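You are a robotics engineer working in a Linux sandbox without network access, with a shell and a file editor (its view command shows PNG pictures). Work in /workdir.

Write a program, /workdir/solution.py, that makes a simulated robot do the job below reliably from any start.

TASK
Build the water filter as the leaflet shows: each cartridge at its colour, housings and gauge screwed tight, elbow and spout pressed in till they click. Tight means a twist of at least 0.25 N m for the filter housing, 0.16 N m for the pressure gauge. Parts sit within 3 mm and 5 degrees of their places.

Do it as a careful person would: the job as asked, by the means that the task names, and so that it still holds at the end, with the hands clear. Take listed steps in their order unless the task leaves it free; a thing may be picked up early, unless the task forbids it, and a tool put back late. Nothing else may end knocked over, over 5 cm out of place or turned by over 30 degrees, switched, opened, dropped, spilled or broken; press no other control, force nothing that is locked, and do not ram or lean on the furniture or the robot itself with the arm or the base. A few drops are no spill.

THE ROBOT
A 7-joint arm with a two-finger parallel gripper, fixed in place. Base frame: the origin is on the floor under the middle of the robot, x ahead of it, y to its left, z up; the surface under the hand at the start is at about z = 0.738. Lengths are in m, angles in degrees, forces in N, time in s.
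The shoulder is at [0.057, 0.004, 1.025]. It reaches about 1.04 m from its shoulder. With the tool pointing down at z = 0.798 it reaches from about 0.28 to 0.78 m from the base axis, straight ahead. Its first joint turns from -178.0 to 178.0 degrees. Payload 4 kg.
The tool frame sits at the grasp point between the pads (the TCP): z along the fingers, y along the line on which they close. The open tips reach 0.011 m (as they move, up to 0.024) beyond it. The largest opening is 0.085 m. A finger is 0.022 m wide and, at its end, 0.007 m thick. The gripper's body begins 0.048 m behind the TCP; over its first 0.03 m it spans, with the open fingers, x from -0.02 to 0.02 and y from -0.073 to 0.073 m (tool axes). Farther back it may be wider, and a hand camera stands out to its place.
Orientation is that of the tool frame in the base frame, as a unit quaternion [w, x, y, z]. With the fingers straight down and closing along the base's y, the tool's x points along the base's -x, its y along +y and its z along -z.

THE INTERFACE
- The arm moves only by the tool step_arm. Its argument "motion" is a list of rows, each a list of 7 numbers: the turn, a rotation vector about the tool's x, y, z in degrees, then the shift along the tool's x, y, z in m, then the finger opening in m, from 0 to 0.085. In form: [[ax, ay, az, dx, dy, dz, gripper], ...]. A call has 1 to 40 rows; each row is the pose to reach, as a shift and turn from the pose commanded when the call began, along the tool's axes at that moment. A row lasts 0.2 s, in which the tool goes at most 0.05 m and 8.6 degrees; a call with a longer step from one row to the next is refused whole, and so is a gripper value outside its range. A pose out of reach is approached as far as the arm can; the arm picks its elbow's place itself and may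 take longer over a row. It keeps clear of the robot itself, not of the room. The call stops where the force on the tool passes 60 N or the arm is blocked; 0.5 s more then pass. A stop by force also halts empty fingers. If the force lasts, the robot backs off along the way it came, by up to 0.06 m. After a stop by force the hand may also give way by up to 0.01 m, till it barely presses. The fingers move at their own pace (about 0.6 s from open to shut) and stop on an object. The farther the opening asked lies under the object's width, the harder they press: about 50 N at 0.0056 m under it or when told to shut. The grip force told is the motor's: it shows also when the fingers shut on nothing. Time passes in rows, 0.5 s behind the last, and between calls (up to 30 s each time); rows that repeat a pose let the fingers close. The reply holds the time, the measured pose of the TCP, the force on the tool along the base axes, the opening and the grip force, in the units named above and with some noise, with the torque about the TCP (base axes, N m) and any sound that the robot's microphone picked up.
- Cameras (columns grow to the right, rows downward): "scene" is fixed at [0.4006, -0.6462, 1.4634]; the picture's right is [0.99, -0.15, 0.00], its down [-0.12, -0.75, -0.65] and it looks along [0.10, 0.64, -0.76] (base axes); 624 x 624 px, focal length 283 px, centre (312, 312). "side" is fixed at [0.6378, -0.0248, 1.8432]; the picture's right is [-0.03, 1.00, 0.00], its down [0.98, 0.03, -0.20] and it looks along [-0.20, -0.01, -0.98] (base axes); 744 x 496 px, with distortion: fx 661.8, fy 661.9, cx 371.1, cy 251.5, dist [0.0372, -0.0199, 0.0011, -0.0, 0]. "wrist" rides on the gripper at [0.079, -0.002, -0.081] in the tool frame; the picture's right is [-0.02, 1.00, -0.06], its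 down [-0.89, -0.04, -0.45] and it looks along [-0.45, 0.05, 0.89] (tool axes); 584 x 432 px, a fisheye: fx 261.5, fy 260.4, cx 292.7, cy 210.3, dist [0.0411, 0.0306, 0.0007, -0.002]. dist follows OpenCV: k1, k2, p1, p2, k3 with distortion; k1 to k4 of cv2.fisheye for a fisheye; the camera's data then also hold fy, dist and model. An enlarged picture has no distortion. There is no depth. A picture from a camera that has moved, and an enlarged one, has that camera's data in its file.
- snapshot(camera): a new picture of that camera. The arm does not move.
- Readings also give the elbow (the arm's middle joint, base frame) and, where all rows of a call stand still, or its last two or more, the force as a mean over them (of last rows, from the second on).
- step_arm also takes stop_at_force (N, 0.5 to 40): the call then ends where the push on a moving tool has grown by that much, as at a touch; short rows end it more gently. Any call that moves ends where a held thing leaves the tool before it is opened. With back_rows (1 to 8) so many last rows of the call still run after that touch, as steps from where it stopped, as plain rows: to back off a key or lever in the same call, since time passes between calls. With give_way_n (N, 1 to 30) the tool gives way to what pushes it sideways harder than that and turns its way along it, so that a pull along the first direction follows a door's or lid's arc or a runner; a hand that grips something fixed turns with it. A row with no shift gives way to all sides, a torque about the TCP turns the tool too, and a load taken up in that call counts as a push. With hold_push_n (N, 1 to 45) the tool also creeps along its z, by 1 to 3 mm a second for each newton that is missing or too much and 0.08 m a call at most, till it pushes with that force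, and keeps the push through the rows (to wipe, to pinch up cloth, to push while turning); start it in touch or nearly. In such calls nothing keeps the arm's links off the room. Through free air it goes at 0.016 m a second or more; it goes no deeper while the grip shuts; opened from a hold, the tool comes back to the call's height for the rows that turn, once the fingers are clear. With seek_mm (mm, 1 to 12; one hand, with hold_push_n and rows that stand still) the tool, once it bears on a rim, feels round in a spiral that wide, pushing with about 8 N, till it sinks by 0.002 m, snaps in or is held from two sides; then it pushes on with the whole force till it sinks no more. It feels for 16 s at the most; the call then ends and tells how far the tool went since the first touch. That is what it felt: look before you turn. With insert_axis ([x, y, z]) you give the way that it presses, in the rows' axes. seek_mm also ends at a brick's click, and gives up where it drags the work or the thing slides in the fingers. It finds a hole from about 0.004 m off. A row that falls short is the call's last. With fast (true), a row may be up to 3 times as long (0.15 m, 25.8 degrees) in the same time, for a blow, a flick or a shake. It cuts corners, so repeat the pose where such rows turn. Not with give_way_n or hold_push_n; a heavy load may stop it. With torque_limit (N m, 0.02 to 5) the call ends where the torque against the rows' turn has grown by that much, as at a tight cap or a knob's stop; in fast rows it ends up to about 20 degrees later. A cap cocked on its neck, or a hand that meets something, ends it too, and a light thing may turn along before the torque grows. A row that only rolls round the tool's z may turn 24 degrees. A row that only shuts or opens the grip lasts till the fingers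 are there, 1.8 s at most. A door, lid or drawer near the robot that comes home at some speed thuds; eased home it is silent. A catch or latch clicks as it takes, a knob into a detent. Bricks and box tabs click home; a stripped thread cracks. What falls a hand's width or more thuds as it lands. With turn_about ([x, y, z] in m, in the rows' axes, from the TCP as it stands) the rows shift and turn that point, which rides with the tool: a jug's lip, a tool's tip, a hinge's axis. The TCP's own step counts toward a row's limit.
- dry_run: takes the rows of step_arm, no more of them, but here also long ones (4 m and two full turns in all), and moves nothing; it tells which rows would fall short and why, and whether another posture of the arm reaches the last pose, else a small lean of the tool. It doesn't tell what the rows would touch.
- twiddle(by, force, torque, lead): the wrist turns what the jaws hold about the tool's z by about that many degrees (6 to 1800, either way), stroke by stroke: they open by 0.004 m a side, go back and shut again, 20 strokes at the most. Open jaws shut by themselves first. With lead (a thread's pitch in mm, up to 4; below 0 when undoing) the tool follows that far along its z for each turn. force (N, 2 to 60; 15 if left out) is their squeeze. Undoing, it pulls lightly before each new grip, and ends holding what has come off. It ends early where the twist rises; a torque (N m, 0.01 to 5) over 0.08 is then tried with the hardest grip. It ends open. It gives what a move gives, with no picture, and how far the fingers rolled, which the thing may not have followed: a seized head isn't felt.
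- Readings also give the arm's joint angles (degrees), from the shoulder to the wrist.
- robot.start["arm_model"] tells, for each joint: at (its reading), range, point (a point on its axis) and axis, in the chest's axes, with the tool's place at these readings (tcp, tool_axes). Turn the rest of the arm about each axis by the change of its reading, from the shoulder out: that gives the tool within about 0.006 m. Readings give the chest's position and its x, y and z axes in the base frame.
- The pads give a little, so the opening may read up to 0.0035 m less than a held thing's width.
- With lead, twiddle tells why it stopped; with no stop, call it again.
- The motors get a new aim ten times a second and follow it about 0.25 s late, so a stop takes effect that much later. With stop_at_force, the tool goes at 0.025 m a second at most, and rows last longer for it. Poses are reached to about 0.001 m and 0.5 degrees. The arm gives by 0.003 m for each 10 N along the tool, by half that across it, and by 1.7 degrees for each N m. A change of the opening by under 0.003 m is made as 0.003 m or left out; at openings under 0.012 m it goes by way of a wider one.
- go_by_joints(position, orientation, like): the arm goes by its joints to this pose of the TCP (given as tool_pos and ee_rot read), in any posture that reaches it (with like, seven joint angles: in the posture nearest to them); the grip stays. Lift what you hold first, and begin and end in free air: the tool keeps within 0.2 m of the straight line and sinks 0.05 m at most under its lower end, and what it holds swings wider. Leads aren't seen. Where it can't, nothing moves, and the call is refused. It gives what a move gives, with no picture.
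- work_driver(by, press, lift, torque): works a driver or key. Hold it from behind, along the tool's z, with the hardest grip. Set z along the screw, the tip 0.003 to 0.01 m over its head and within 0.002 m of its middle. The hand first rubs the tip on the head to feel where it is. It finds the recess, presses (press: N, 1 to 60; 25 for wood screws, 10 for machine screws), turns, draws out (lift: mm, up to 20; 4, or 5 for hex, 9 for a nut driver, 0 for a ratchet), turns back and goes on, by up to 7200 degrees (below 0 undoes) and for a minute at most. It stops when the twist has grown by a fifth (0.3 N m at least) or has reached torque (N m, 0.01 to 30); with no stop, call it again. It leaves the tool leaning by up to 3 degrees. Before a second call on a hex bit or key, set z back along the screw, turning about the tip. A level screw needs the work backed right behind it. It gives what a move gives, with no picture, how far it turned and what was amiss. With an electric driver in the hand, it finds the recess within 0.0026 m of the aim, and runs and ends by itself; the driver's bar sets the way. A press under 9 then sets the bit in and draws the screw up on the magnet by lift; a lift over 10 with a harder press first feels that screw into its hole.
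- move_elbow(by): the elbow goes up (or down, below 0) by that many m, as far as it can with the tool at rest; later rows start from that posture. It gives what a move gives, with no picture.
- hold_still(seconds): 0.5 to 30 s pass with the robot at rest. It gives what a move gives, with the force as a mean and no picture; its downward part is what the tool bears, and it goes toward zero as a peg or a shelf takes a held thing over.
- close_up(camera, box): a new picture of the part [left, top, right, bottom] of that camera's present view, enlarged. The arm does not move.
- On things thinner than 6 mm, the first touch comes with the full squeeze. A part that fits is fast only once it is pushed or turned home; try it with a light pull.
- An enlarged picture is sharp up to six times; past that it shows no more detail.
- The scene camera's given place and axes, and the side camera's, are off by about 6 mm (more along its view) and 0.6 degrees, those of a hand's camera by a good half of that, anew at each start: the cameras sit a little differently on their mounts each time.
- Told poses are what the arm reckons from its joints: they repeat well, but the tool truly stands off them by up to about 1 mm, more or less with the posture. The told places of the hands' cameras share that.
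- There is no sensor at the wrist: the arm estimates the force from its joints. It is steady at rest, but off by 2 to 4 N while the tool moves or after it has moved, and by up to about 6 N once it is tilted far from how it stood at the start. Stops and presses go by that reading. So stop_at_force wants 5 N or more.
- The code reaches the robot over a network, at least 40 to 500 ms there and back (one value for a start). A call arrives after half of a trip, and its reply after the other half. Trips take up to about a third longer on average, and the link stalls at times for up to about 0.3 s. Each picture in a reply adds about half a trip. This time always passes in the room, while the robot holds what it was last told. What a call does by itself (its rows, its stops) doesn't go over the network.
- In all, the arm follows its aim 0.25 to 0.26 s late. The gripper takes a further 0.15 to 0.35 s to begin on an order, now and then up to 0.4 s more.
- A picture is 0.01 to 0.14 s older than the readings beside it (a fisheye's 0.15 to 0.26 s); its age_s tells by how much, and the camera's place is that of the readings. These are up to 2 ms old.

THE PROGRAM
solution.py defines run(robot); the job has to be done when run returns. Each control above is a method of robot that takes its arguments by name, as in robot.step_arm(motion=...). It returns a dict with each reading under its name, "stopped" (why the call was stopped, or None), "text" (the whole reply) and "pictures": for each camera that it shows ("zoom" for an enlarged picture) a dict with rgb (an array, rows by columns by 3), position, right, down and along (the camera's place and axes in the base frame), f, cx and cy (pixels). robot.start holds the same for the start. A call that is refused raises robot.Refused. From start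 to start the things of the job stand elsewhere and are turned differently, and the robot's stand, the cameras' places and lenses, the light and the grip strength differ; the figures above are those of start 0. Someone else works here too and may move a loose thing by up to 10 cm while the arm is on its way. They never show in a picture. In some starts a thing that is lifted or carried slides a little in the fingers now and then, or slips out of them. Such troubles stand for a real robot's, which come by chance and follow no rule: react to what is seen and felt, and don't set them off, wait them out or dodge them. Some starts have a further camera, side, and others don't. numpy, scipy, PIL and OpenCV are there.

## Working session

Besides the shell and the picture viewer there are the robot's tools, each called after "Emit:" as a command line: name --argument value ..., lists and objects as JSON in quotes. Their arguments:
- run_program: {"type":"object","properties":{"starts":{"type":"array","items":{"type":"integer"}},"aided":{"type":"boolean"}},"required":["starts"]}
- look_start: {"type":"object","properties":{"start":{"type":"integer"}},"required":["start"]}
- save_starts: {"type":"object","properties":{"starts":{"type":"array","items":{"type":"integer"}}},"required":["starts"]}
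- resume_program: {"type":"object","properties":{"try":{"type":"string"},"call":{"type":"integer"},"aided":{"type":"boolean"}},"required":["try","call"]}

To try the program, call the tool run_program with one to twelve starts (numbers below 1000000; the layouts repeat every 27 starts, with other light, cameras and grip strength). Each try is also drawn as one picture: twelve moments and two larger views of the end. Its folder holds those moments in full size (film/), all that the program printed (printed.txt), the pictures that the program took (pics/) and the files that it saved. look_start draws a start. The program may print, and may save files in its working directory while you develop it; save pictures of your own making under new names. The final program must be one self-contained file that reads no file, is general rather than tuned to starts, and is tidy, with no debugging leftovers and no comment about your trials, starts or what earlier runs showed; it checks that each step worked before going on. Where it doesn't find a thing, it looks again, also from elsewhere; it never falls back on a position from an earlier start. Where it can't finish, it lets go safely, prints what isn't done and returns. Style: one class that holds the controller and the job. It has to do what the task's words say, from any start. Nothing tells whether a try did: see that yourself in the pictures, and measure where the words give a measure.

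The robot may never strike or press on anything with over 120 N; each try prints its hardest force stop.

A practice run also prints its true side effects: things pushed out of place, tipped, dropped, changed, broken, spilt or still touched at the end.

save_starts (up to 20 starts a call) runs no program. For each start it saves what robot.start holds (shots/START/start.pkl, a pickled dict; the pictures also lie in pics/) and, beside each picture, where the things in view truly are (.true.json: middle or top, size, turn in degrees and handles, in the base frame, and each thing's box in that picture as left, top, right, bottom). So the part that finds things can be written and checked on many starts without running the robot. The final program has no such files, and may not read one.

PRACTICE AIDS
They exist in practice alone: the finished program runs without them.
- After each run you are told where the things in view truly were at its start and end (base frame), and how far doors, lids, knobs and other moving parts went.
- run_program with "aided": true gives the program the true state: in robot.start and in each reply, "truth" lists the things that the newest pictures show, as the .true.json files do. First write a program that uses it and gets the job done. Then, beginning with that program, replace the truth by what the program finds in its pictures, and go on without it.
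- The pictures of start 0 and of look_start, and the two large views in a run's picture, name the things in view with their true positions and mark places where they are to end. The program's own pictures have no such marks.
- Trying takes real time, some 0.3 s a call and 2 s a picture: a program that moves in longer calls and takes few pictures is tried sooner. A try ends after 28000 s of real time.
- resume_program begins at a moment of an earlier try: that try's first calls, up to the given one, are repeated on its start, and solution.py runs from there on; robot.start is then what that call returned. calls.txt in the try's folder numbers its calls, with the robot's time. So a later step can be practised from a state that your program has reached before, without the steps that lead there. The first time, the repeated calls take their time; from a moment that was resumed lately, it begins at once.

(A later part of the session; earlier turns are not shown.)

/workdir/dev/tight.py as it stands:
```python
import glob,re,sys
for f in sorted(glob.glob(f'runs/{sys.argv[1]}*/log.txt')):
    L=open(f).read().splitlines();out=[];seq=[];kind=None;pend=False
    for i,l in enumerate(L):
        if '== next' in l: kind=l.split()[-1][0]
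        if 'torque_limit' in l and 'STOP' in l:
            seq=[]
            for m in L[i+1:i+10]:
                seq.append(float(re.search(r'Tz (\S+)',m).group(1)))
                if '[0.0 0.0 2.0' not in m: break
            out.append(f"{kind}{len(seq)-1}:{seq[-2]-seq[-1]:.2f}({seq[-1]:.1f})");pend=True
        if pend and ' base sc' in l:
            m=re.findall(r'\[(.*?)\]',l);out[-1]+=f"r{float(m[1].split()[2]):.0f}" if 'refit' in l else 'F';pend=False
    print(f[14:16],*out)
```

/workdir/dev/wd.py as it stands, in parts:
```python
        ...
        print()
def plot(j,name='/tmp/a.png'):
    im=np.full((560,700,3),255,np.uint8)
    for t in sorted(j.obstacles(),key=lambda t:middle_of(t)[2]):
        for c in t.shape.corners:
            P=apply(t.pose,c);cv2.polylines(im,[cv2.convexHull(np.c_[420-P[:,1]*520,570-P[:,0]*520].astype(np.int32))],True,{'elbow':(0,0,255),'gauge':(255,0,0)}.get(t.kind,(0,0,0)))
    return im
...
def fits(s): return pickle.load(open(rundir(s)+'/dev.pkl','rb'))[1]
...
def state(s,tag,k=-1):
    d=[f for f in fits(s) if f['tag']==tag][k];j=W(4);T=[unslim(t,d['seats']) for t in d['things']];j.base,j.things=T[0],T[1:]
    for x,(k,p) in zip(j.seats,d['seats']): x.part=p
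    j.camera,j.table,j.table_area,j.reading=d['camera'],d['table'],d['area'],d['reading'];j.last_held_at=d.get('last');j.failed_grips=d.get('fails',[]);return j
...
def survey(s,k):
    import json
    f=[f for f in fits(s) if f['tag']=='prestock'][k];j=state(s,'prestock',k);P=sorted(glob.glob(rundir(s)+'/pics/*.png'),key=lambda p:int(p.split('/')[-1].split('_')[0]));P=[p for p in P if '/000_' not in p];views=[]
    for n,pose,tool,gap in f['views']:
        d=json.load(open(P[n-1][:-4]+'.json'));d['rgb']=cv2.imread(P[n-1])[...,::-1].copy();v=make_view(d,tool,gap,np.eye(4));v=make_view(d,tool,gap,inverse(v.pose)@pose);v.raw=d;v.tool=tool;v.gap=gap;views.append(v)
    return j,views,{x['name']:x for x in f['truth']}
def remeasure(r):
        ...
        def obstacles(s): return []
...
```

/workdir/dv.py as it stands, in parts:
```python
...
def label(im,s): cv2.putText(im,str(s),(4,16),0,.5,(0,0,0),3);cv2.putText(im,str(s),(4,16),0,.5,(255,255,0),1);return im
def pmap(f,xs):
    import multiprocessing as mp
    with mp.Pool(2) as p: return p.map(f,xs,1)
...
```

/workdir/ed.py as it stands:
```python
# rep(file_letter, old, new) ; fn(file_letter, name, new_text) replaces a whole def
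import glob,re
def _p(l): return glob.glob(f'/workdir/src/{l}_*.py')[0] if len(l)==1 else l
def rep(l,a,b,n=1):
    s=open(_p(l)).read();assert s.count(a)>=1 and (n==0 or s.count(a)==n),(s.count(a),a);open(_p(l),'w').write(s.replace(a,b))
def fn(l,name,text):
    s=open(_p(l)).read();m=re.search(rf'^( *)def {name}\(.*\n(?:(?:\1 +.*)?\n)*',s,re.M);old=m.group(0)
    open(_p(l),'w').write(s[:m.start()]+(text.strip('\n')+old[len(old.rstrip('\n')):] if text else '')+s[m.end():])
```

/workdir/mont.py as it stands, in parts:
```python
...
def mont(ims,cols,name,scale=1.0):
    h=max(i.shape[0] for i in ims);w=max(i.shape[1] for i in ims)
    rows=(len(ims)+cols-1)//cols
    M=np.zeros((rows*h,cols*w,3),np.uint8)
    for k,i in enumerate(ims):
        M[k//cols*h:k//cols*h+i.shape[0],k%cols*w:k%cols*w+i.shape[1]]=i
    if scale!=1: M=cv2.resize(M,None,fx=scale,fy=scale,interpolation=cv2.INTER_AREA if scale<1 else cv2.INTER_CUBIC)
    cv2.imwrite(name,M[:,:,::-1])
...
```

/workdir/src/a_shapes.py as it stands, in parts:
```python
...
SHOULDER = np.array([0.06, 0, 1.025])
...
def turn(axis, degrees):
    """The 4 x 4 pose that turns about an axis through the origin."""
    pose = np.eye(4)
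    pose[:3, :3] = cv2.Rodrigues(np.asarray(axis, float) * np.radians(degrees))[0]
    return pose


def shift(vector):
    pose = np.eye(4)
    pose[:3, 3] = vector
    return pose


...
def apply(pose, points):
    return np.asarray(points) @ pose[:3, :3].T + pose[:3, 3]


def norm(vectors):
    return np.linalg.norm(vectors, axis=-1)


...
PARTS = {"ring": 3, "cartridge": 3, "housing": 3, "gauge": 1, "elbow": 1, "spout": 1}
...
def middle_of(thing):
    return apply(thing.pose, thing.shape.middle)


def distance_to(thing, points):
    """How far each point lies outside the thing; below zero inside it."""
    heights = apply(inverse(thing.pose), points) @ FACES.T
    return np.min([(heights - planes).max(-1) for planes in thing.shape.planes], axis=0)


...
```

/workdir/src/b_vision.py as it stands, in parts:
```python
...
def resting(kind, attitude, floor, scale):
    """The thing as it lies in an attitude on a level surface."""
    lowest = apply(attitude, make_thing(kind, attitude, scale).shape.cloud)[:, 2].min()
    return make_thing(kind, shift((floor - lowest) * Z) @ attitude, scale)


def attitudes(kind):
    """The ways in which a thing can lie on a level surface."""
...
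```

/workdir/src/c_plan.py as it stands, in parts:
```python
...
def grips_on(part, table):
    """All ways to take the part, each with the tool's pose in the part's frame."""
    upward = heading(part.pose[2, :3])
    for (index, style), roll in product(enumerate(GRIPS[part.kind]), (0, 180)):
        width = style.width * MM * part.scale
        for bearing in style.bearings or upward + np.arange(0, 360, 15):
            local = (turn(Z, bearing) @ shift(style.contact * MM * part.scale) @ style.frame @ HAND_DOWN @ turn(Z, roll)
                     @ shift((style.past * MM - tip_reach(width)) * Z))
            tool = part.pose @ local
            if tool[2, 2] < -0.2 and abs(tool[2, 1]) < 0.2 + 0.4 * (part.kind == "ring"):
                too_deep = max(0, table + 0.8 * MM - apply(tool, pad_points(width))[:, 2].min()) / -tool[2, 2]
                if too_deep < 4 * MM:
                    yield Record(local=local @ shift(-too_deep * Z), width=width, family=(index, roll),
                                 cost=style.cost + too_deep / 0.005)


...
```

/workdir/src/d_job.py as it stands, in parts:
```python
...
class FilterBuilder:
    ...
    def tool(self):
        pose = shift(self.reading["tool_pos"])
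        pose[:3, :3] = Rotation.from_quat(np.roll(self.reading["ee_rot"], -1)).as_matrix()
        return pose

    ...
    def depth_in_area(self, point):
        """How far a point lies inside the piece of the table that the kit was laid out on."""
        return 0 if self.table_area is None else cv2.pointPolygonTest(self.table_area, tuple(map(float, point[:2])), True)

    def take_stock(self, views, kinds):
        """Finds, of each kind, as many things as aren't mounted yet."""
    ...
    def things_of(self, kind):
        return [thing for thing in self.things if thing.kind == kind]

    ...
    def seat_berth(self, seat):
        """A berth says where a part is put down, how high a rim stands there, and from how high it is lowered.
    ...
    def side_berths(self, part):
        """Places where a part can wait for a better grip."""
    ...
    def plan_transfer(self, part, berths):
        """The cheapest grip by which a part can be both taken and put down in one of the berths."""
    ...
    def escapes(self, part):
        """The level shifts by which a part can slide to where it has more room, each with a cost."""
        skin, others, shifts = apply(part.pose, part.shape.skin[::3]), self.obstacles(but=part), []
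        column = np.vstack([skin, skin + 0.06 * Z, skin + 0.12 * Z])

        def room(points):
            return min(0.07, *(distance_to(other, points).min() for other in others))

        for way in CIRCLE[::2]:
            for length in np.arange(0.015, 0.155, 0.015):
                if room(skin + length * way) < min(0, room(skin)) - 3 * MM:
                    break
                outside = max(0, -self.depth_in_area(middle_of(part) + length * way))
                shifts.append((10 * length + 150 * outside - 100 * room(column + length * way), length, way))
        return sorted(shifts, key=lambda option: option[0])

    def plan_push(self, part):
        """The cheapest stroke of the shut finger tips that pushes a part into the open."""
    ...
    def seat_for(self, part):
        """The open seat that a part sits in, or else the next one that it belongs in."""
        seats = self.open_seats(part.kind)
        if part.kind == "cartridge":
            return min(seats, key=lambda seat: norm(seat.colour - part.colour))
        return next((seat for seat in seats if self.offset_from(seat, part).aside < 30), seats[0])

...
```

```bash
cd /workdir && cat > dev/push_test.py <<'E'
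exec(open('/workdir/dev/wd.py').read())
def case(n):
    rng=np.random.default_rng(n);s=f'025_start{(55,56,59,60,62,64,65,68)[n%8]}';kind=list(PARTS)[n//8%6]
    N=[f for f in fits(s) if f['tag']=='next'];ks=[i for i,f in enumerate(N) if next(k for k,p in f['seats'] if p is None)==kind];k=int(rng.choice(ks[:3]))
    j=state(s,'next',k);j.seats=[x for x in j.seats if x.kind==kind]
    for x,(kk,p) in zip(j.seats,[y for y in N[k]['seats'] if y[0]==kind]): x.part=p
    p=j.things_of(kind)[0];O=j.obstacles(but=p);A=attitudes(kind);A=A[1:] if kind in('housing','cartridge','gauge') else A
    p.colour=np.zeros(2)
    for x in j.seats: x.colour=np.zeros(2)
    while True:
        onbase=rng.random()<.05;xy=np.r_[rng.uniform((.3,-.45),(.85,.55)),0]
        if j.depth_in_area(xy)<-.02: continue
        p.pose=shift(xy)@resting(kind,turn(Z,rng.uniform(0,360))@A[rng.integers(len(A))],j.table+onbase*.034*j.base.scale,p.scale).pose
        if onbase and distance_to(j.base,(*middle_of(p)[:2],j.table+.02))>-.005: continue
        d=min(distance_to(o,apply(p.pose,p.shape.skin)+.004*Z*(kind=='ring')).min() for o in O)
        if 0<d<.012: return j,p,onbase
def f(n):
    j,p,onbase=case(n);t0=time.time();res=[]
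    for i in range(4):
        if j.plan_transfer(p,[j.seat_berth(j.seat_for(p)),*j.side_berths(p)]).cost<np.inf: break
        g=j.plan_push(p)
        if g.cost==np.inf: res.append('stuck');break
        res.append(int(norm(g.shift)*1e3));p.pose=shift(g.shift)@p.pose
        if onbase and distance_to(j.base,(*middle_of(p)[:2],j.table+.02))>0: res.append('off');break
    else: res.append('loop')
    return n,p.kind,onbase,res,round(time.time()-t0)
if __name__=='__main__':
    R=pmap(f,eval(sys.argv[1]))
    for kind in PARTS: print(kind,sum(r[1]==kind for r in R),[(r[0],'B'*r[2],*r[3],f'{r[4]}s') for r in R if r[1]==kind and r[3]])
E
timeout 570 ./py dev/push_test.py 'range(144)'
```

```text
ring 24 [(0, '', 135, 15, 15, 15, 'loop', '11s'), (5, '', 135, 14, '6s'), (52, '', 135, 15, 15, 15, 'loop', '12s')]
cartridge 24 [(9, '', 15, 15, 15, 15, 'loop', '13s'), (12, '', 150, '29s'), (56, '', 45, '2s'), (61, '', 120, 15, 15, '7s'), (104, '', 119, '16s'), (108, '', 105, '1s'), (110, '', 90, 15, 14, 15, 'loop', '9s')]
housing 24 [(22, '', 120, '4s'), (64, '', 75, 15, 15, 15, 'loop', '12s'), (65, '', 120, '12s'), (66, '', 75, 15, 15, 15, 'loop', '9s'), (69, '', 150, '4s'), (113, '', 120, '3s')]
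gauge 24 [(26, '', 90, '18s'), (28, '', 150, '14s'), (29, '', 90, 15, 15, 15, 'loop', '15s'), (30, '', 90, '14s'), (31, '', 150, '4s'), (72, '', 150, 15, 15, 15, 'loop', '12s'), (73, '', 105, '3s'), (74, '', 90, '6s'), (75, '', 75, '9s'), (76, '', 105, '3s'), (77, '', 30, '5s'), (79, '', 90, '5s'), (125, '', 15, 15, 15, 15, 'loop', '67s'), (127, '', 75, '25s')]
elbow 24 [(35, '', 15, 15, 15, 15, 'loop', '22s'), (81, '', 90, '31s'), (82, '', 150, '22s'), (86, '', 120, '41s'), (132, '', 105, '42s'), (133, '', 105, 15, 15, 15, 'loop', '14s')]
spout 24 [(40, '', 150, '2s'), (42, '', 120, '18s'), (89, '', 135, '59s'), (91, '', 30, 15, 15, 15, 'loop', '30s'), (93, '', 150, 15, 15, 15, 'loop', '10s'), (142, '', 134, '49s')]
```

```bash
cd /workdir && cat > /tmp/t1.py <<'E'
__name__='x'
exec(open('/workdir/dev/push_test.py').read())
ims=[]
for n in (0,9,110,64,29,72,35,133,91):
    j,p,_=case(n);a=plot(j)
    for _ in range(2): g=j.plan_push(p);p.pose=shift(g.shift)@p.pose
    print('#',n);
    import io,contextlib
    b=io.StringIO()
    with contextlib.redirect_stdout(b): why(j,p)
    L=b.getvalue().replace('np.float64','').splitlines();print(L[0]);print(*[l for l in L[1:] if 'reach 0' not in l][:3],sep='\n')
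    ims.append(label(cv2.resize((a//3+plot(j)//3*2)[40:460,60:680],None,fx=.8,fy=.8),n))
mont(ims,3,'/tmp/a.png')
E
./py /tmp/t1.py
```

```text
# 0
ring at [658 498 741] r 0.78 tilt 0 axis rel -40 low 0.0 [('leaflet', 70)]

# 9
cartridge at [806 382 759] r 0.84 tilt 90 axis rel 88 low 0.0 [('leaflet', 28), ('cartridge', 28)]

# 110
cartridge at [ 838 -161  764] r 0.79 tilt 90 axis rel -89 low 0.0 [('leaflet', 54), ('housing', 53)]

# 64
housing at [621 539 768] r 0.78 tilt 90 axis rel 99 low 0.0 [('leaflet', 86)]

# 29
gauge at [752 547 759] r 0.88 tilt 90 axis rel -88 low 0.0 [('rest', 85), ('leaflet', 72)]

# 72
gauge at [662 489 760] r 0.78 tilt 90 axis rel 86 low 0.0 [('leaflet', 71)]

# 35
elbow at [842 485 749] r 0.92 tilt 90 axis rel -87 low 0.0 [('leaflet', 20)]

# 133
elbow at [748 569 746] r 0.89 tilt 90 axis rel 77 low 0.0 [('rest', 95), ('leaflet', 95)]

# 91
spout at [846 469 750] r 0.92 tilt 92 axis rel 30 low 0.0 [('rest', 47), ('leaflet', -2)]
```

View /tmp/a.png

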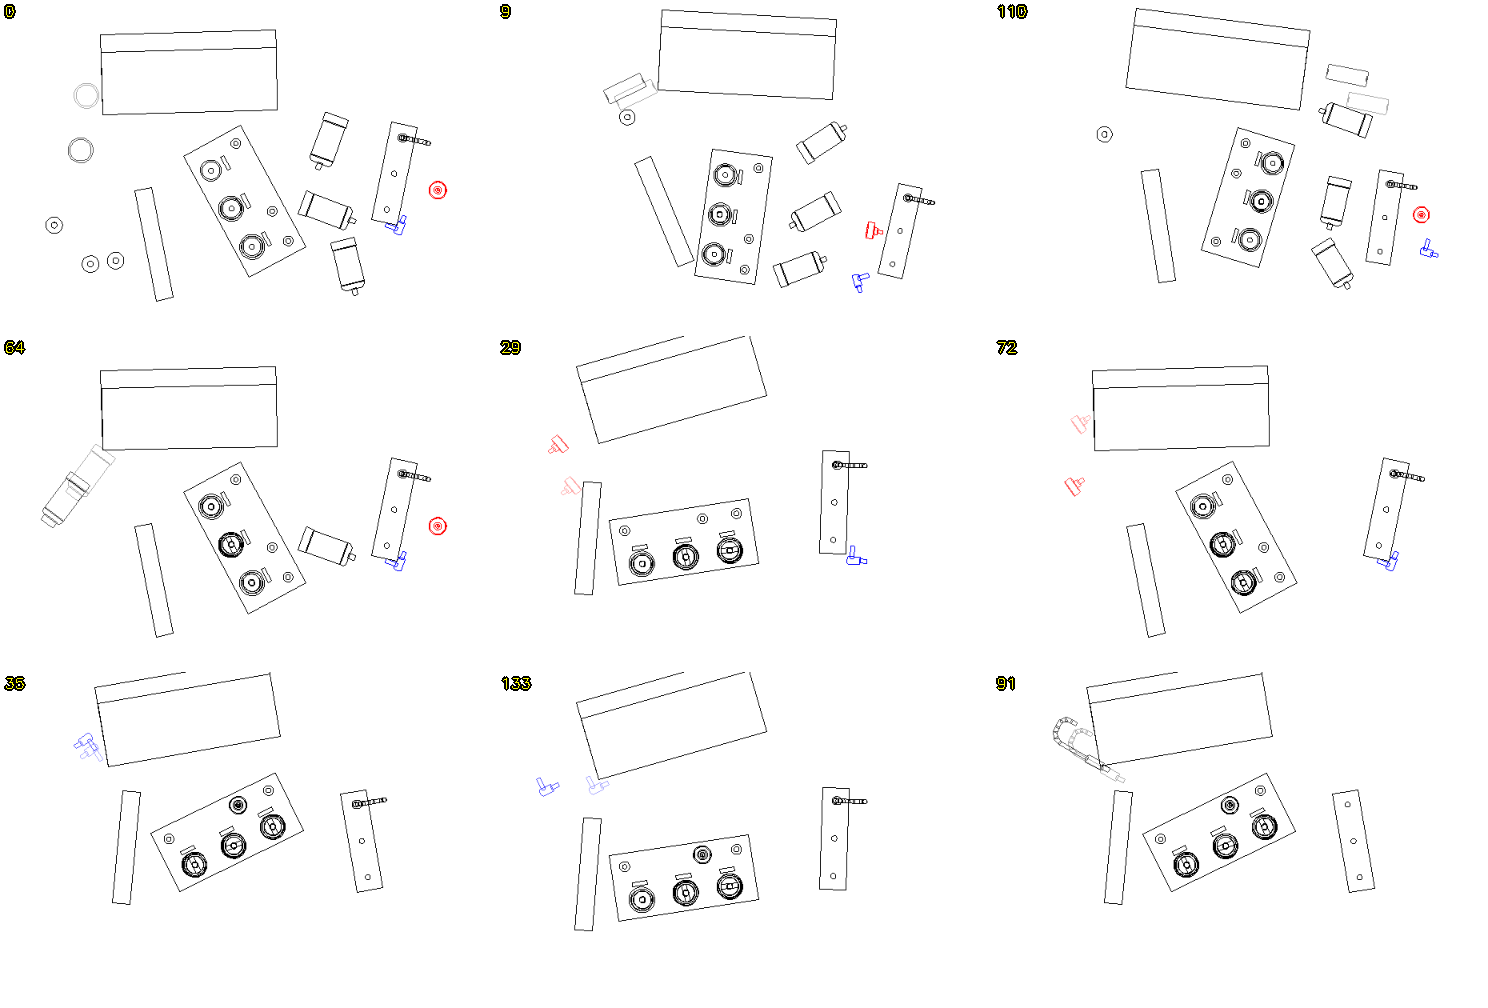

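```bash
cd /workdir && cat > /tmp/e.py <<'E'
from ed import *
rep('d','''                outside = max(0, -self.depth_in_area(middle_of(part) + length * way))
''','''                end = middle_of(part) + length * way
                outside = max(0, -self.depth_in_area(end), norm((end - SHOULDER)[:2]) - 0.67)
''')
rep('c','''            if tool[2, 2] < -0.2 and abs(tool[2, 1]) < 0.2 + 0.4 * (part.kind == "ring"):
''','''            askew = abs(tool[2, 1]) - 0.4 * (part.kind == "ring")
            if tool[2, 2] < -0.2 and askew < 0.3:
''')
rep('c','cost=style.cost + too_deep / 0.005)','cost=style.cost + too_deep / 0.005 + 4 * (askew > 0.2))')
E
PYTHONPATH=. python /tmp/e.py; timeout 578 ./py dev/push_test.py '[0,5,52,9,12,56,61,104,108,110,22,64,65,66,69,113,26,28,29,30,31,72,73,74,75,76,77,79,125,127,35,81,82,86,132,133,40,42,89,91,93,142]'
```

```text
ring 3 [(0, '', 150, '3s'), (5, '', 120, '21s'), (52, '', 150, '4s')]
cartridge 7 [(9, '', 15, 15, 30, 15, 'loop', '17s'), (12, '', 150, '33s'), (56, '', 45, '2s'), (104, '', 120, '4s'), (108, '', 15, 14, 15, 15, 'loop', '6s')]
housing 6 [(22, '', 150, '3s'), (113, '', 150, '3s')]
gauge 14 [(26, '', 90, '6s'), (28, '', 150, '7s'), (29, '', 150, 135, '9s'), (30, '', 90, '17s'), (31, '', 150, '5s'), (72, '', 150, '3s'), (75, '', 75, '8s'), (76, '', 105, '4s'), (77, '', 30, '6s'), (79, '', 90, '6s'), (125, '', 15, 15, 'stuck', '69s'), (127, '', 75, '26s')]
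elbow 6 [(35, '', 150, '3s'), (81, '', 60, '53s'), (82, '', 150, '7s'), (86, '', 120, '45s'), (132, '', 105, '43s'), (133, '', 150, '4s')]
spout 6 [(40, '', 150, '3s'), (42, '', 150, '3s'), (89, '', 135, '64s'), (91, '', 15, 15, 15, 15, 'loop', '40s'), (93, '', 150, '2s'), (142, '', 134, '49s')]
```

```bash
cd /workdir
cat > dev/stock_test.py <<'E'
exec(open('/workdir/dev/wd.py').read())
def f(s):
    j,views,T=survey(s,1);t0=time.time();j.take_stock(views,("leaflet", "block", "housing", "cartridge", "ring", "elbow", "spout", "gauge"));out=[]
    for x in j.things:
        C=[c for n,c in T.items() if x.kind in n and 'rest' not in n]
        e=min([norm(middle_of(x)-c['centre']) for c in C],default=0)*1e3
        if x.kind in PARTS and (e>5 or x.score<.5): out.append(f"{x.kind} {x.hint:.2f}/{x.score:.2f} e{e:.0f}")
    return f"{s[-2:]} n{len(j.things)} {time.time()-t0:.0f}s "+' | '.join(out)
print(*pmap(f,[p.split('/')[-2] for p in sorted(glob.glob(f'/workdir/runs/{sys.argv[1]}*/dev.pkl'))]),sep='\n')
E
timeout 578 ./py dev/stock_test.py '02[45]'; ./mk dev 'MAXSET=9'
```

```text
27 n15 26s housing 0.59/0.67 e160 | housing 0.40/0.56 e617 | ring 0.76/0.46 e90 | ring 0.74/0.46 e2 | ring 0.67/0.46 e180
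34 n15 27s housing 0.59/0.73 e185 | housing 0.58/0.64 e255 | ring 0.64/0.50 e89 | ring 0.61/0.51 e185
42 n15 26s housing 0.61/0.73 e318 | housing 0.63/0.67 e207 | ring 0.55/0.50 e95 | ring 0.60/0.47 e192 | ring 0.47/0.49 e2
43 n15 26s housing 0.58/0.62 e327 | housing 0.53/0.60 e233 | ring 0.74/0.53 e179 | ring 0.62/0.51 e89
44 n15 25s housing 0.57/0.78 e113 | housing 0.51/0.74 e247 | ring 0.59/0.51 e180 | ring 0.68/0.47 e94 | ring 0.64/0.48 e2
47 n15 27s housing 0.49/0.63 e146 | housing 0.46/0.58 e278 | ring 0.66/0.56 e87 | ring 0.65/0.50 e173 | gauge 0.50/0.38 e1
49 n15 26s housing 0.60/0.72 e162 | housing 0.52/0.69 e264 | ring 0.61/0.49 e93 | ring 0.58/0.48 e1 | ring 0.58/0.48 e180 | gauge 0.57/0.44 e2
55 n15 28s housing 0.51/0.70 e304 | housing 0.51/0.66 e166 | ring 0.83/0.64 e193 | ring 0.85/0.62 e99 | gauge 0.74/0.47 e1
56 n15 26s housing 0.57/0.63 e178 | housing 0.51/0.57 e310 | ring 0.64/0.48 e93 | ring 0.54/0.45 e1 | ring 0.61/0.39 e172 | gauge 0.42/0.42 e1
59 n15 27s housing 0.62/0.61 e131 | housing 0.52/0.54 e266 | ring 0.76/0.49 e88 | ring 0.74/0.48 e176
60 n15 27s housing 0.60/0.69 e270 | housing 0.41/0.62 e555 | ring 0.85/0.51 e183 | ring 0.78/0.51 e92
62 n15 26s housing 0.56/0.74 e143 | housing 0.31/0.71 e628 | ring 0.75/0.61 e90 | ring 0.66/0.59 e188
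64 n15 27s housing 0.56/0.68 e195 | housing 0.57/0.61 e321 | ring 0.71/0.49 e2 | ring 0.69/0.50 e96 | ring 0.68/0.49 e187
65 n15 26s housing 0.64/0.66 e206 | housing 0.56/0.57 e354 | ring 0.59/0.54 e93 | ring 0.63/0.48 e178
68 n15 26s housing 0.52/0.74 e254 | housing 0.46/0.64 e630 | ring 0.55/0.60 e89 | ring 0.59/0.54 e176
```

```bash
cd /workdir && sed -i "s/{x\['name'\]:x for x in f\['truth'\]}/{x['name']+str(x['centre']):x for x in f['truth']}/" dev/wd.py && tail -3 solution.py
```

```text
    finally: pickle.dump((OV,FITS),open('dev.pkl','wb'));log('end cpu',round(time.process_time()))
MAXSET=99;STOP=None;SKIP=()
MAXSET=9
```

Emit:
run_program --starts '[31,36,39,45,46,48,49,50]' --aided true

```text
start 31: the program ran to its end; ended at 2199 s after 1012 calls; force stops 0; side effects: none; picture: runs/026_start31/film.png
truly, at the start (base frame, m): filter base middle [0.492, 0.217, 0.761], turned -67.0 degrees; sealing ring middle [0.401, 0.517, 0.75], turned 70.0 degrees; white cartridge middle [0.363, 0.609, 0.781], turned 87.0 degrees; sealing ring middle [0.493, 0.479, 0.75], turned -134.0 degrees; black cartridge middle [0.59, 0.594, 0.781], turned 144.0 degrees; sealing ring middle [0.58, 0.448, 0.75], turned -131.0 degrees; orange cartridge middle [0.505, 0.565, 0.781], turned -44.0 degrees; filter housing middle [0.368, 0.093, 0.759], turned 84.0 degrees; filter housing middle [0.513, -0.028, 0.759], turned -14.0 degrees; filter housing middle [0.703, 0.07, 0.759], turned -19.0 degrees; pressure gauge middle [0.532, -0.114, 0.75], turned 26.0 degrees; inlet elbow middle [0.439, -0.075, 0.738], turned 59.0 degrees; swan-neck spout middle [0.627, -0.22, 0.819], turned -7.0 degrees; seal rest middle [0.494, 0.481, 0.739], turned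 -110.0 degrees
truly, at the end (base frame, m): filter base middle [0.491, 0.217, 0.761], turned -66.0 degrees; sealing ring middle [0.564, 0.138, 0.767], turned -125.0 degrees; white cartridge middle [0.483, 0.324, 0.816], turned 56.0 degrees; sealing ring middle [0.524, 0.231, 0.767], turned -145.0 degrees; black cartridge middle [0.524, 0.231, 0.816], turned -40.0 degrees; sealing ring middle [0.483, 0.323, 0.767], turned -130.0 degrees; orange cartridge middle [0.564, 0.138, 0.816], turned 37.0 degrees; filter housing middle [0.524, 0.231, 0.836], turned 116.0 degrees; filter housing middle [0.483, 0.324, 0.836], turned 61.0 degrees; filter housing middle [0.564, 0.138, 0.836], turned 95.0 degrees; pressure gauge middle [0.429, 0.245, 0.791], turned -48.0 degrees; inlet elbow middle [0.392, 0.328, 0.79], turned -66.0 degrees; swan-neck spout middle [0.478, 0.069, 0.847], turned -66.0 degrees
Setback: the ring slipped out of the fingers
Setback: the fingers met something on their way to the ring
Setback: the fingers met something on their way to the ring
Setback: the housing has moved
The filter is built.

start 36: the program ran to its end; ended at 1519 s after 797 calls; force stops 0; side effects: none; picture: runs/026_start36/film.png
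truly, at the start (base frame, m): filter base middle [0.503, 0.094, 0.761], turned -101.0 degrees; sealing ring middle [0.551, 0.314, 0.751], turned -124.0 degrees; white cartridge middle [0.667, 0.405, 0.781], turned -89.0 degrees; sealing ring middle [0.639, 0.292, 0.751], turned 73.0 degrees; black cartridge middle [0.834, 0.405, 0.781], turned -87.0 degrees; sealing ring middle [0.725, 0.27, 0.751], turned -104.0 degrees; orange cartridge middle [0.522, 0.474, 0.781], turned -67.0 degrees; filter housing middle [0.393, -0.091, 0.759], turned -22.0 degrees; filter housing middle [0.49, -0.153, 0.759], turned 52.0 degrees; filter housing middle [0.664, -0.191, 0.759], turned 61.0 degrees; pressure gauge middle [0.45, -0.331, 0.746], turned 153.0 degrees; inlet elbow middle [0.385, -0.21, 0.74], turned 83.0 degrees; swan-neck spout middle [0.543, -0.329, 0.817], turned -9.0 degrees; seal rest middle [0.639, 0.292, 0.741], turned -104.0 degrees
truly, at the end (base frame, m): filter base middle [0.503, 0.094, 0.761], turned -101.0 degrees; sealing ring middle [0.537, 0.087, 0.767], turned -142.0 degrees; white cartridge middle [0.555, 0.182, 0.814], turned 125.0 degrees; sealing ring middle [0.555, 0.181, 0.767], turned 73.0 degrees; black cartridge middle [0.536, 0.087, 0.814], turned 165.0 degrees; sealing ring middle [0.518, -0.007, 0.767], turned -168.0 degrees; orange cartridge middle [0.518, -0.007, 0.814], turned -111.0 degrees; filter housing middle [0.555, 0.182, 0.832], turned -107.0 degrees; filter housing middle [0.536, 0.087, 0.832], turned -138.0 degrees; filter housing middle [0.517, -0.007, 0.832], turned -17.0 degrees; pressure gauge middle [0.47, 0.15, 0.79], turned 15.0 degrees; inlet elbow middle [0.487, 0.234, 0.789], turned -101.0 degrees; swan-neck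 spout middle [0.412, -0.013, 0.843], turned -102.0 degrees
The filter is built.

start 39: the program ran to its end; ended at 1425 s after 764 calls; force stops 0; side effects: none; picture: runs/026_start39/film.png
truly, at the start (base frame, m): filter base middle [0.452, 0.054, 0.766], turned -81.0 degrees; sealing ring middle [0.488, 0.299, 0.753], turned -90.0 degrees; white cartridge middle [0.757, 0.251, 0.788], turned -73.0 degrees; sealing ring middle [0.576, 0.294, 0.753], turned -92.0 degrees; black cartridge middle [0.477, 0.403, 0.788], turned -146.0 degrees; sealing ring middle [0.674, 0.293, 0.753], turned -96.0 degrees; orange cartridge middle [0.71, 0.389, 0.788], turned -49.0 degrees; filter housing middle [0.463, -0.196, 0.764], turned 13.0 degrees; filter housing middle [0.608, -0.125, 0.764], turned -114.0 degrees; filter housing middle [0.727, -0.065, 0.764], turned -112.0 degrees; pressure gauge middle [0.619, -0.336, 0.756], turned 10.0 degrees; inlet elbow middle [0.531, -0.375, 0.743], turned 118.0 degrees; swan-neck spout middle [0.676, -0.287, 0.828], turned 7.0 degrees; seal rest middle [0.581, 0.293, 0.743], turned -92.0 degrees
truly, at the end (base frame, m): filter base middle [0.45, 0.053, 0.766], turned -81.0 degrees; sealing ring middle [0.471, 0.165, 0.773], turned -107.0 degrees; white cartridge middle [0.47, 0.165, 0.825], turned -70.0 degrees; sealing ring middle [0.487, 0.059, 0.773], turned -116.0 degrees; black cartridge middle [0.488, 0.059, 0.825], turned -179.0 degrees; sealing ring middle [0.504, -0.047, 0.773], turned -119.0 degrees; orange cartridge middle [0.504, -0.047, 0.825], turned -78.0 degrees; filter housing middle [0.504, -0.048, 0.846], turned 106.0 degrees; filter housing middle [0.487, 0.059, 0.846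], turned 135.0 degrees; filter housing middle [0.471, 0.165, 0.846], turned 2.0 degrees; pressure gauge middle [0.394, 0.099, 0.799], turned 47.0 degrees; inlet elbow middle [0.38, 0.194, 0.798], turned -82.0 degrees; swan-neck spout middle [0.396, -0.094, 0.858], turned -82.0 degrees
The filter is built.

start 45: the program ran to its end; ended at 2110 s after 1100 calls; force stops 0; side effects: none; picture: runs/026_start45/film.png
truly, at the start (base frame, m): filter base middle [0.486, 0.232, 0.777], turned 8.0 degrees; sealing ring middle [0.324, 0.34, 0.767], turned -66.0 degrees; white cartridge middle [0.311, 0.566, 0.796], turned 180.0 degrees; sealing ring middle [0.401, 0.382, 0.767], turned 113.0 degrees; black cartridge middle [0.464, 0.633, 0.796], turned -79.0 degrees; sealing ring middle [0.48, 0.426, 0.767], turned -64.0 degrees; orange cartridge middle [0.421, 0.569, 0.796], turned 99.0 degrees; filter housing middle [0.34, -0.066, 0.775], turned 117.0 degrees; filter housing middle [0.463, -0.012, 0.775], turned 26.0 degrees; filter housing middle [0.59, 0.018, 0.775], turned 90.0 degrees; pressure gauge middle [0.516, -0.256, 0.768], turned 119.0 degrees; inlet elbow middle [0.4, -0.26, 0.756], turned 126.0 degrees; swan-neck spout middle [0.614, -0.15, 0.831], turned 17.0 degrees; seal rest middle [0.401, 0.382, 0.757], turned -62.0 degrees; leaflet middle [0.775, 0.116, 0.882], turned -87.0 degrees; fitting block middle [0.529, -0.147, 0.762], turned -73.0 degrees
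truly, at the end (base frame, m): filter base middle [0.486, 0.231, 0.777], turned 8.0 degrees; sealing ring middle [0.575, 0.277, 0.783], turned -87.0 degrees; white cartridge middle [0.388, 0.252, 0.828], turned 145.0 degrees; sealing ring middle [0.387, 0.252, 0.783], turned 96.0 degrees; black cartridge middle [0.481, 0.264, 0.828], turned 39.0 degrees; sealing ring middle [0.481, 0.264, 0.783], turned -64.0 degrees; orange cartridge middle [0.575, 0.277, 0.828], turned 59.0 degrees; filter housing middle [0.575, 0.276, 0.847], turned -145.0 degrees; filter housing middle [0.388, 0.252, 0.847], turned 118.0 degrees; filter housing middle [0.481, 0.264, 0.847], turned 60.0 degrees; pressure gauge middle [0.445, 0.183, 0.805], turned -19.0 degrees; inlet elbow middle [0.361, 0.172, 0.805], turned 7.0 degrees; swan-neck spout middle [0.614, 0.181, 0.857], turned 7.0 degrees; fitting block middle [0.529, -0.147, 0.762], turned -72.0 degrees
truly, parts that move: cream mailer left inner wall turns from 90 (shut) to 0 (open) degrees: 0 at the start, 0 to 0 on the way, 0 at the end
Setback: the housing has moved
Setback: a move was refused: it found no way there; nothing moved
Setback: a move was refused: it found no way there; nothing moved
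The filter is built.

start 46: the program ran to its end; ended at 1331 s after 777 calls; force stops 0; side effects: none; picture: runs/026_start46/film.png
truly, at the start (base frame, m): filter base middle [0.555, 0.169, 0.768], turned -170.0 degrees; sealing ring middle [0.467, 0.332, 0.758], turned 93.0 degrees; white cartridge middle [0.657, 0.421, 0.788], turned 78.0 degrees; sealing ring middle [0.567, 0.338, 0.758], turned 96.0 degrees; black cartridge middle [0.574, 0.454, 0.788], turned -110.0 degrees; sealing ring middle [0.66, 0.343, 0.758], turned 93.0 degrees; orange cartridge middle [0.374, 0.33, 0.788], turned -117.0 degrees; filter housing middle [0.41, -0.057, 0.766], turned 19.0 degrees; filter housing middle [0.573, -0.004, 0.766], turned 166.0 degrees; filter housing middle [0.711, -0.061, 0.766], turned -19.0 degrees; pressure gauge middle [0.537, -0.279, 0.758], turned -55.0 degrees; inlet elbow middle [0.408, -0.257, 0.746], turned 19.0 degrees; swan-neck spout middle [0.655, -0.249, 0.824], turned -17.0 degrees; fitting block middle [0.585, -0.197, 0.752], turned -107.0 degrees
truly, at the end (base frame, m): filter base middle [0.554, 0.167, 0.768], turned -170.0 degrees; sealing ring middle [0.655, 0.149, 0.774], turned 63.0 degrees; white cartridge middle [0.656, 0.15, 0.821], turned 112.0 degrees; sealing ring middle [0.56, 0.133, 0.774], turned 80.0 degrees; black cartridge middle [0.561, 0.133, 0.821], turned -135.0 degrees; sealing ring middle [0.464, 0.116, 0.774], turned 90.0 degrees; orange cartridge middle [0.464, 0.117, 0.821], turned -159.0 degrees; filter housing middle [0.656, 0.15, 0.84], turned 123.0 degrees; filter housing middle [0.56, 0.133, 0.84], turned -28.0 degrees; filter housing middle [0.464, 0.116, 0.84],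 turned 132.0 degrees; pressure gauge middle [0.595, 0.218, 0.797], turned -113.0 degrees; inlet elbow middle [0.68, 0.233, 0.796], turned -170.0 degrees; swan-neck spout middle [0.42, 0.213, 0.851], turned -170.0 degrees
The filter is built.

start 48: the program ran to its end; ended at 1981 s after 1115 calls; force stops 0; side effects: none; picture: runs/026_start48/film.png
truly, at the start (base frame, m): filter base middle [0.485, 0.086, 0.761], turned 104.0 degrees; sealing ring middle [0.343, 0.256, 0.749], turned 89.0 degrees; white cartridge middle [0.356, 0.366, 0.781], turned -136.0 degrees; sealing ring middle [0.428, 0.281, 0.749], turned 124.0 degrees; black cartridge middle [0.5, 0.398, 0.781], turned -63.0 degrees; sealing ring middle [0.524, 0.31, 0.749], turned -75.0 degrees; orange cartridge middle [0.646, 0.462, 0.781], turned 126.0 degrees; filter housing middle [0.439, -0.147, 0.759], turned -163.0 degrees; filter housing middle [0.554, -0.195, 0.759], turned -150.0 degrees; filter housing middle [0.727, -0.183, 0.759], turned -179.0 degrees; pressure gauge middle [0.578, -0.371, 0.751], turned -94.0 degrees; inlet elbow middle [0.512, -0.356, 0.739], turned -177.0 degrees; swan-neck spout middle [0.661, -0.311, 0.817], turned -1.0 degrees; fitting block middle [0.578, -0.281, 0.745], turned -91.0 degrees
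truly, at the end (base frame, m): filter base middle [0.482, 0.085, 0.761], turned 103.0 degrees; sealing ring middle [0.427, 0.173, 0.767], turned 82.0 degrees; white cartridge middle [0.471, -0.017, 0.814], turned 173.0 degrees; sealing ring middle [0.47, -0.018, 0.767], turned 125.0 degrees; black cartridge middle [0.449, 0.078, 0.814], turned -86.0 degrees; sealing ring middle [0.449, 0.077, 0.767], turned -92.0 degrees; orange cartridge middle [0.428, 0.173, 0.814], turned 110.0 degrees; filter housing middle [0.471, -0.017, 0.833], turned 66.0 degrees; filter housing middle [0.427, 0.173, 0.833], turned -40.0 degrees; filter housing middle [0.449, 0.078, 0.833], turned -112.0 degrees; pressure gauge middle [0.536, 0.048, 0.79], turned -19.0 degrees; inlet elbow middle [0.555, -0.037, 0.789], turned 104.0 degrees; swan-neck spout middle [0.522, 0.222, 0.844], turned 102.0 degrees
Setback: the elbow isn't where it was seen
Setback: the fingers met something on their way to the elbow
Setback: the elbow didn't click
The filter is built.

start 49: the program ran to its end; ended at 1884 s after 923 calls; force stops 0; side effects: none; picture: runs/026_start49/film.png
truly, at the start (base frame, m): filter base middle [0.585, 0.067, 0.77], turned -50.0 degrees; sealing ring middle [0.468, 0.313, 0.76], turned -91.0 degrees; white cartridge middle [0.674, 0.498, 0.789], turned 9.0 degrees; sealing ring middle [0.556, 0.313, 0.76], turned -87.0 degrees; black cartridge middle [0.541, 0.418, 0.789], turned 56.0 degrees; sealing ring middle [0.649, 0.312, 0.76], turned 89.0 degrees; orange cartridge middle [0.815, 0.18, 0.789], turned 88.0 degrees; filter housing middle [0.422, -0.158, 0.768], turned 102.0 degrees; filter housing middle [0.543, -0.218, 0.768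], turned -170.0 degrees; filter housing middle [0.686, -0.14, 0.768], turned 52.0 degrees; pressure gauge middle [0.588, -0.417, 0.761], turned -162.0 degrees; inlet elbow middle [0.525, -0.351, 0.749], turned -86.0 degrees; swan-neck spout middle [0.682, -0.335, 0.823], turned -2.0 degrees; seal rest middle [0.557, 0.312, 0.75], turned -89.0 degrees
truly, at the end (base frame, m): filter base middle [0.577, 0.065, 0.77], turned -54.0 degrees; sealing ring middle [0.549, 0.158, 0.776], turned -119.0 degrees; white cartridge middle [0.549, 0.159, 0.82], turned -159.0 degrees; sealing ring middle [0.603, 0.084, 0.776], turned -120.0 degrees; black cartridge middle [0.603, 0.084, 0.82], turned 20.0 degrees; sealing ring middle [0.657, 0.009, 0.776], turned 59.0 degrees; orange cartridge middle [0.658, 0.008, 0.82], turned -50.0 degrees; filter housing middle [0.603, 0.084, 0.838], turned 49.0 degrees; filter housing middle [0.549, 0.159, 0.838], turned 54.0 degrees; filter housing middle [0.657, 0.009, 0.838], turned 160.0 degrees; pressure gauge middle [0.516, 0.078, 0.798], turned 28.0 degrees; inlet elbow middle [0.467, 0.145, 0.797], turned -55.0 degrees; swan-neck spout middle [0.593, -0.07, 0.849], turned -55.0 degrees
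Setback: the cartridge slipped out of the fingers
The filter is built.

start 50: the program ran to its end; ended at 1729 s after 983 calls; force stops 0; side effects: none; picture: runs/026_start50/film.png
truly, at the start (base frame, m): filter base middle [0.528, 0.054, 0.766], turned -89.0 degrees; sealing ring middle [0.541, 0.269, 0.752], turned -49.0 degrees; white cartridge middle [0.471, 0.35, 0.787], turned 85.0 degrees; sealing ring middle [0.628, 0.277, 0.752], turned 92.0 degrees; black cartridge middle [0.782, 0.246, 0.787], turned 70.0 degrees; sealing ring middle [0.715, 0.286, 0.752], turned -88.0 degrees; orange cartridge middle [0.618, 0.391, 0.787], turned 174.0 degrees; filter housing middle [0.436, -0.211, 0.764], turned -170.0 degrees; filter housing middle [0.589, -0.205, 0.803], turned -62.0 degrees; filter housing middle [0.699, -0.136, 0.764], turned -153.0 degrees; pressure gauge middle [0.631, -0.313, 0.77], turned 85.0 degrees; inlet elbow middle [0.555, -0.382, 0.742], turned 92.0 degrees; swan-neck spout middle [0.722, -0.343, 0.826], turned 1.0 degrees; seal rest middle [0.627, 0.279, 0.742], turned -84.0 degrees
truly, at the end (base frame, m): filter base middle [0.528, 0.054, 0.766], turned -89.0 degrees; sealing ring middle [0.561, 0.161, 0.772], turned -42.0 degrees; white cartridge middle [0.561, 0.161, 0.823], turned 54.0 degrees; sealing ring middle [0.565, 0.056, 0.772], turned 81.0 degrees; black cartridge middle [0.564, 0.056, 0.823], turned -94.0 degrees; sealing ring middle [0.567, -0.049, 0.772], turned 173.0 degrees; orange cartridge middle [0.567, -0.049, 0.823], turned 136.0 degrees; filter housing middle [0.567, -0.05, 0.843], turned 101.0 degrees; filter housing middle [0.564, 0.055, 0.843], turned -173.0 degrees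; filter housing middle [0.562, 0.16, 0.843], turned -19.0 degrees; pressure gauge middle [0.479, 0.106, 0.797], turned 17.0 degrees; inlet elbow middle [0.477, 0.2, 0.796], turned -88.0 degrees; swan-neck spout middle [0.456, -0.081, 0.855], turned -90.0 degrees
Setback: the fingers met something on their way to the housing
Setback: a move was refused: it found no way there; nothing moved
Setback: a move was refused: it found no way there; nothing moved
Setback: the fingers met something on their way to the elbow
The filter is built.
```

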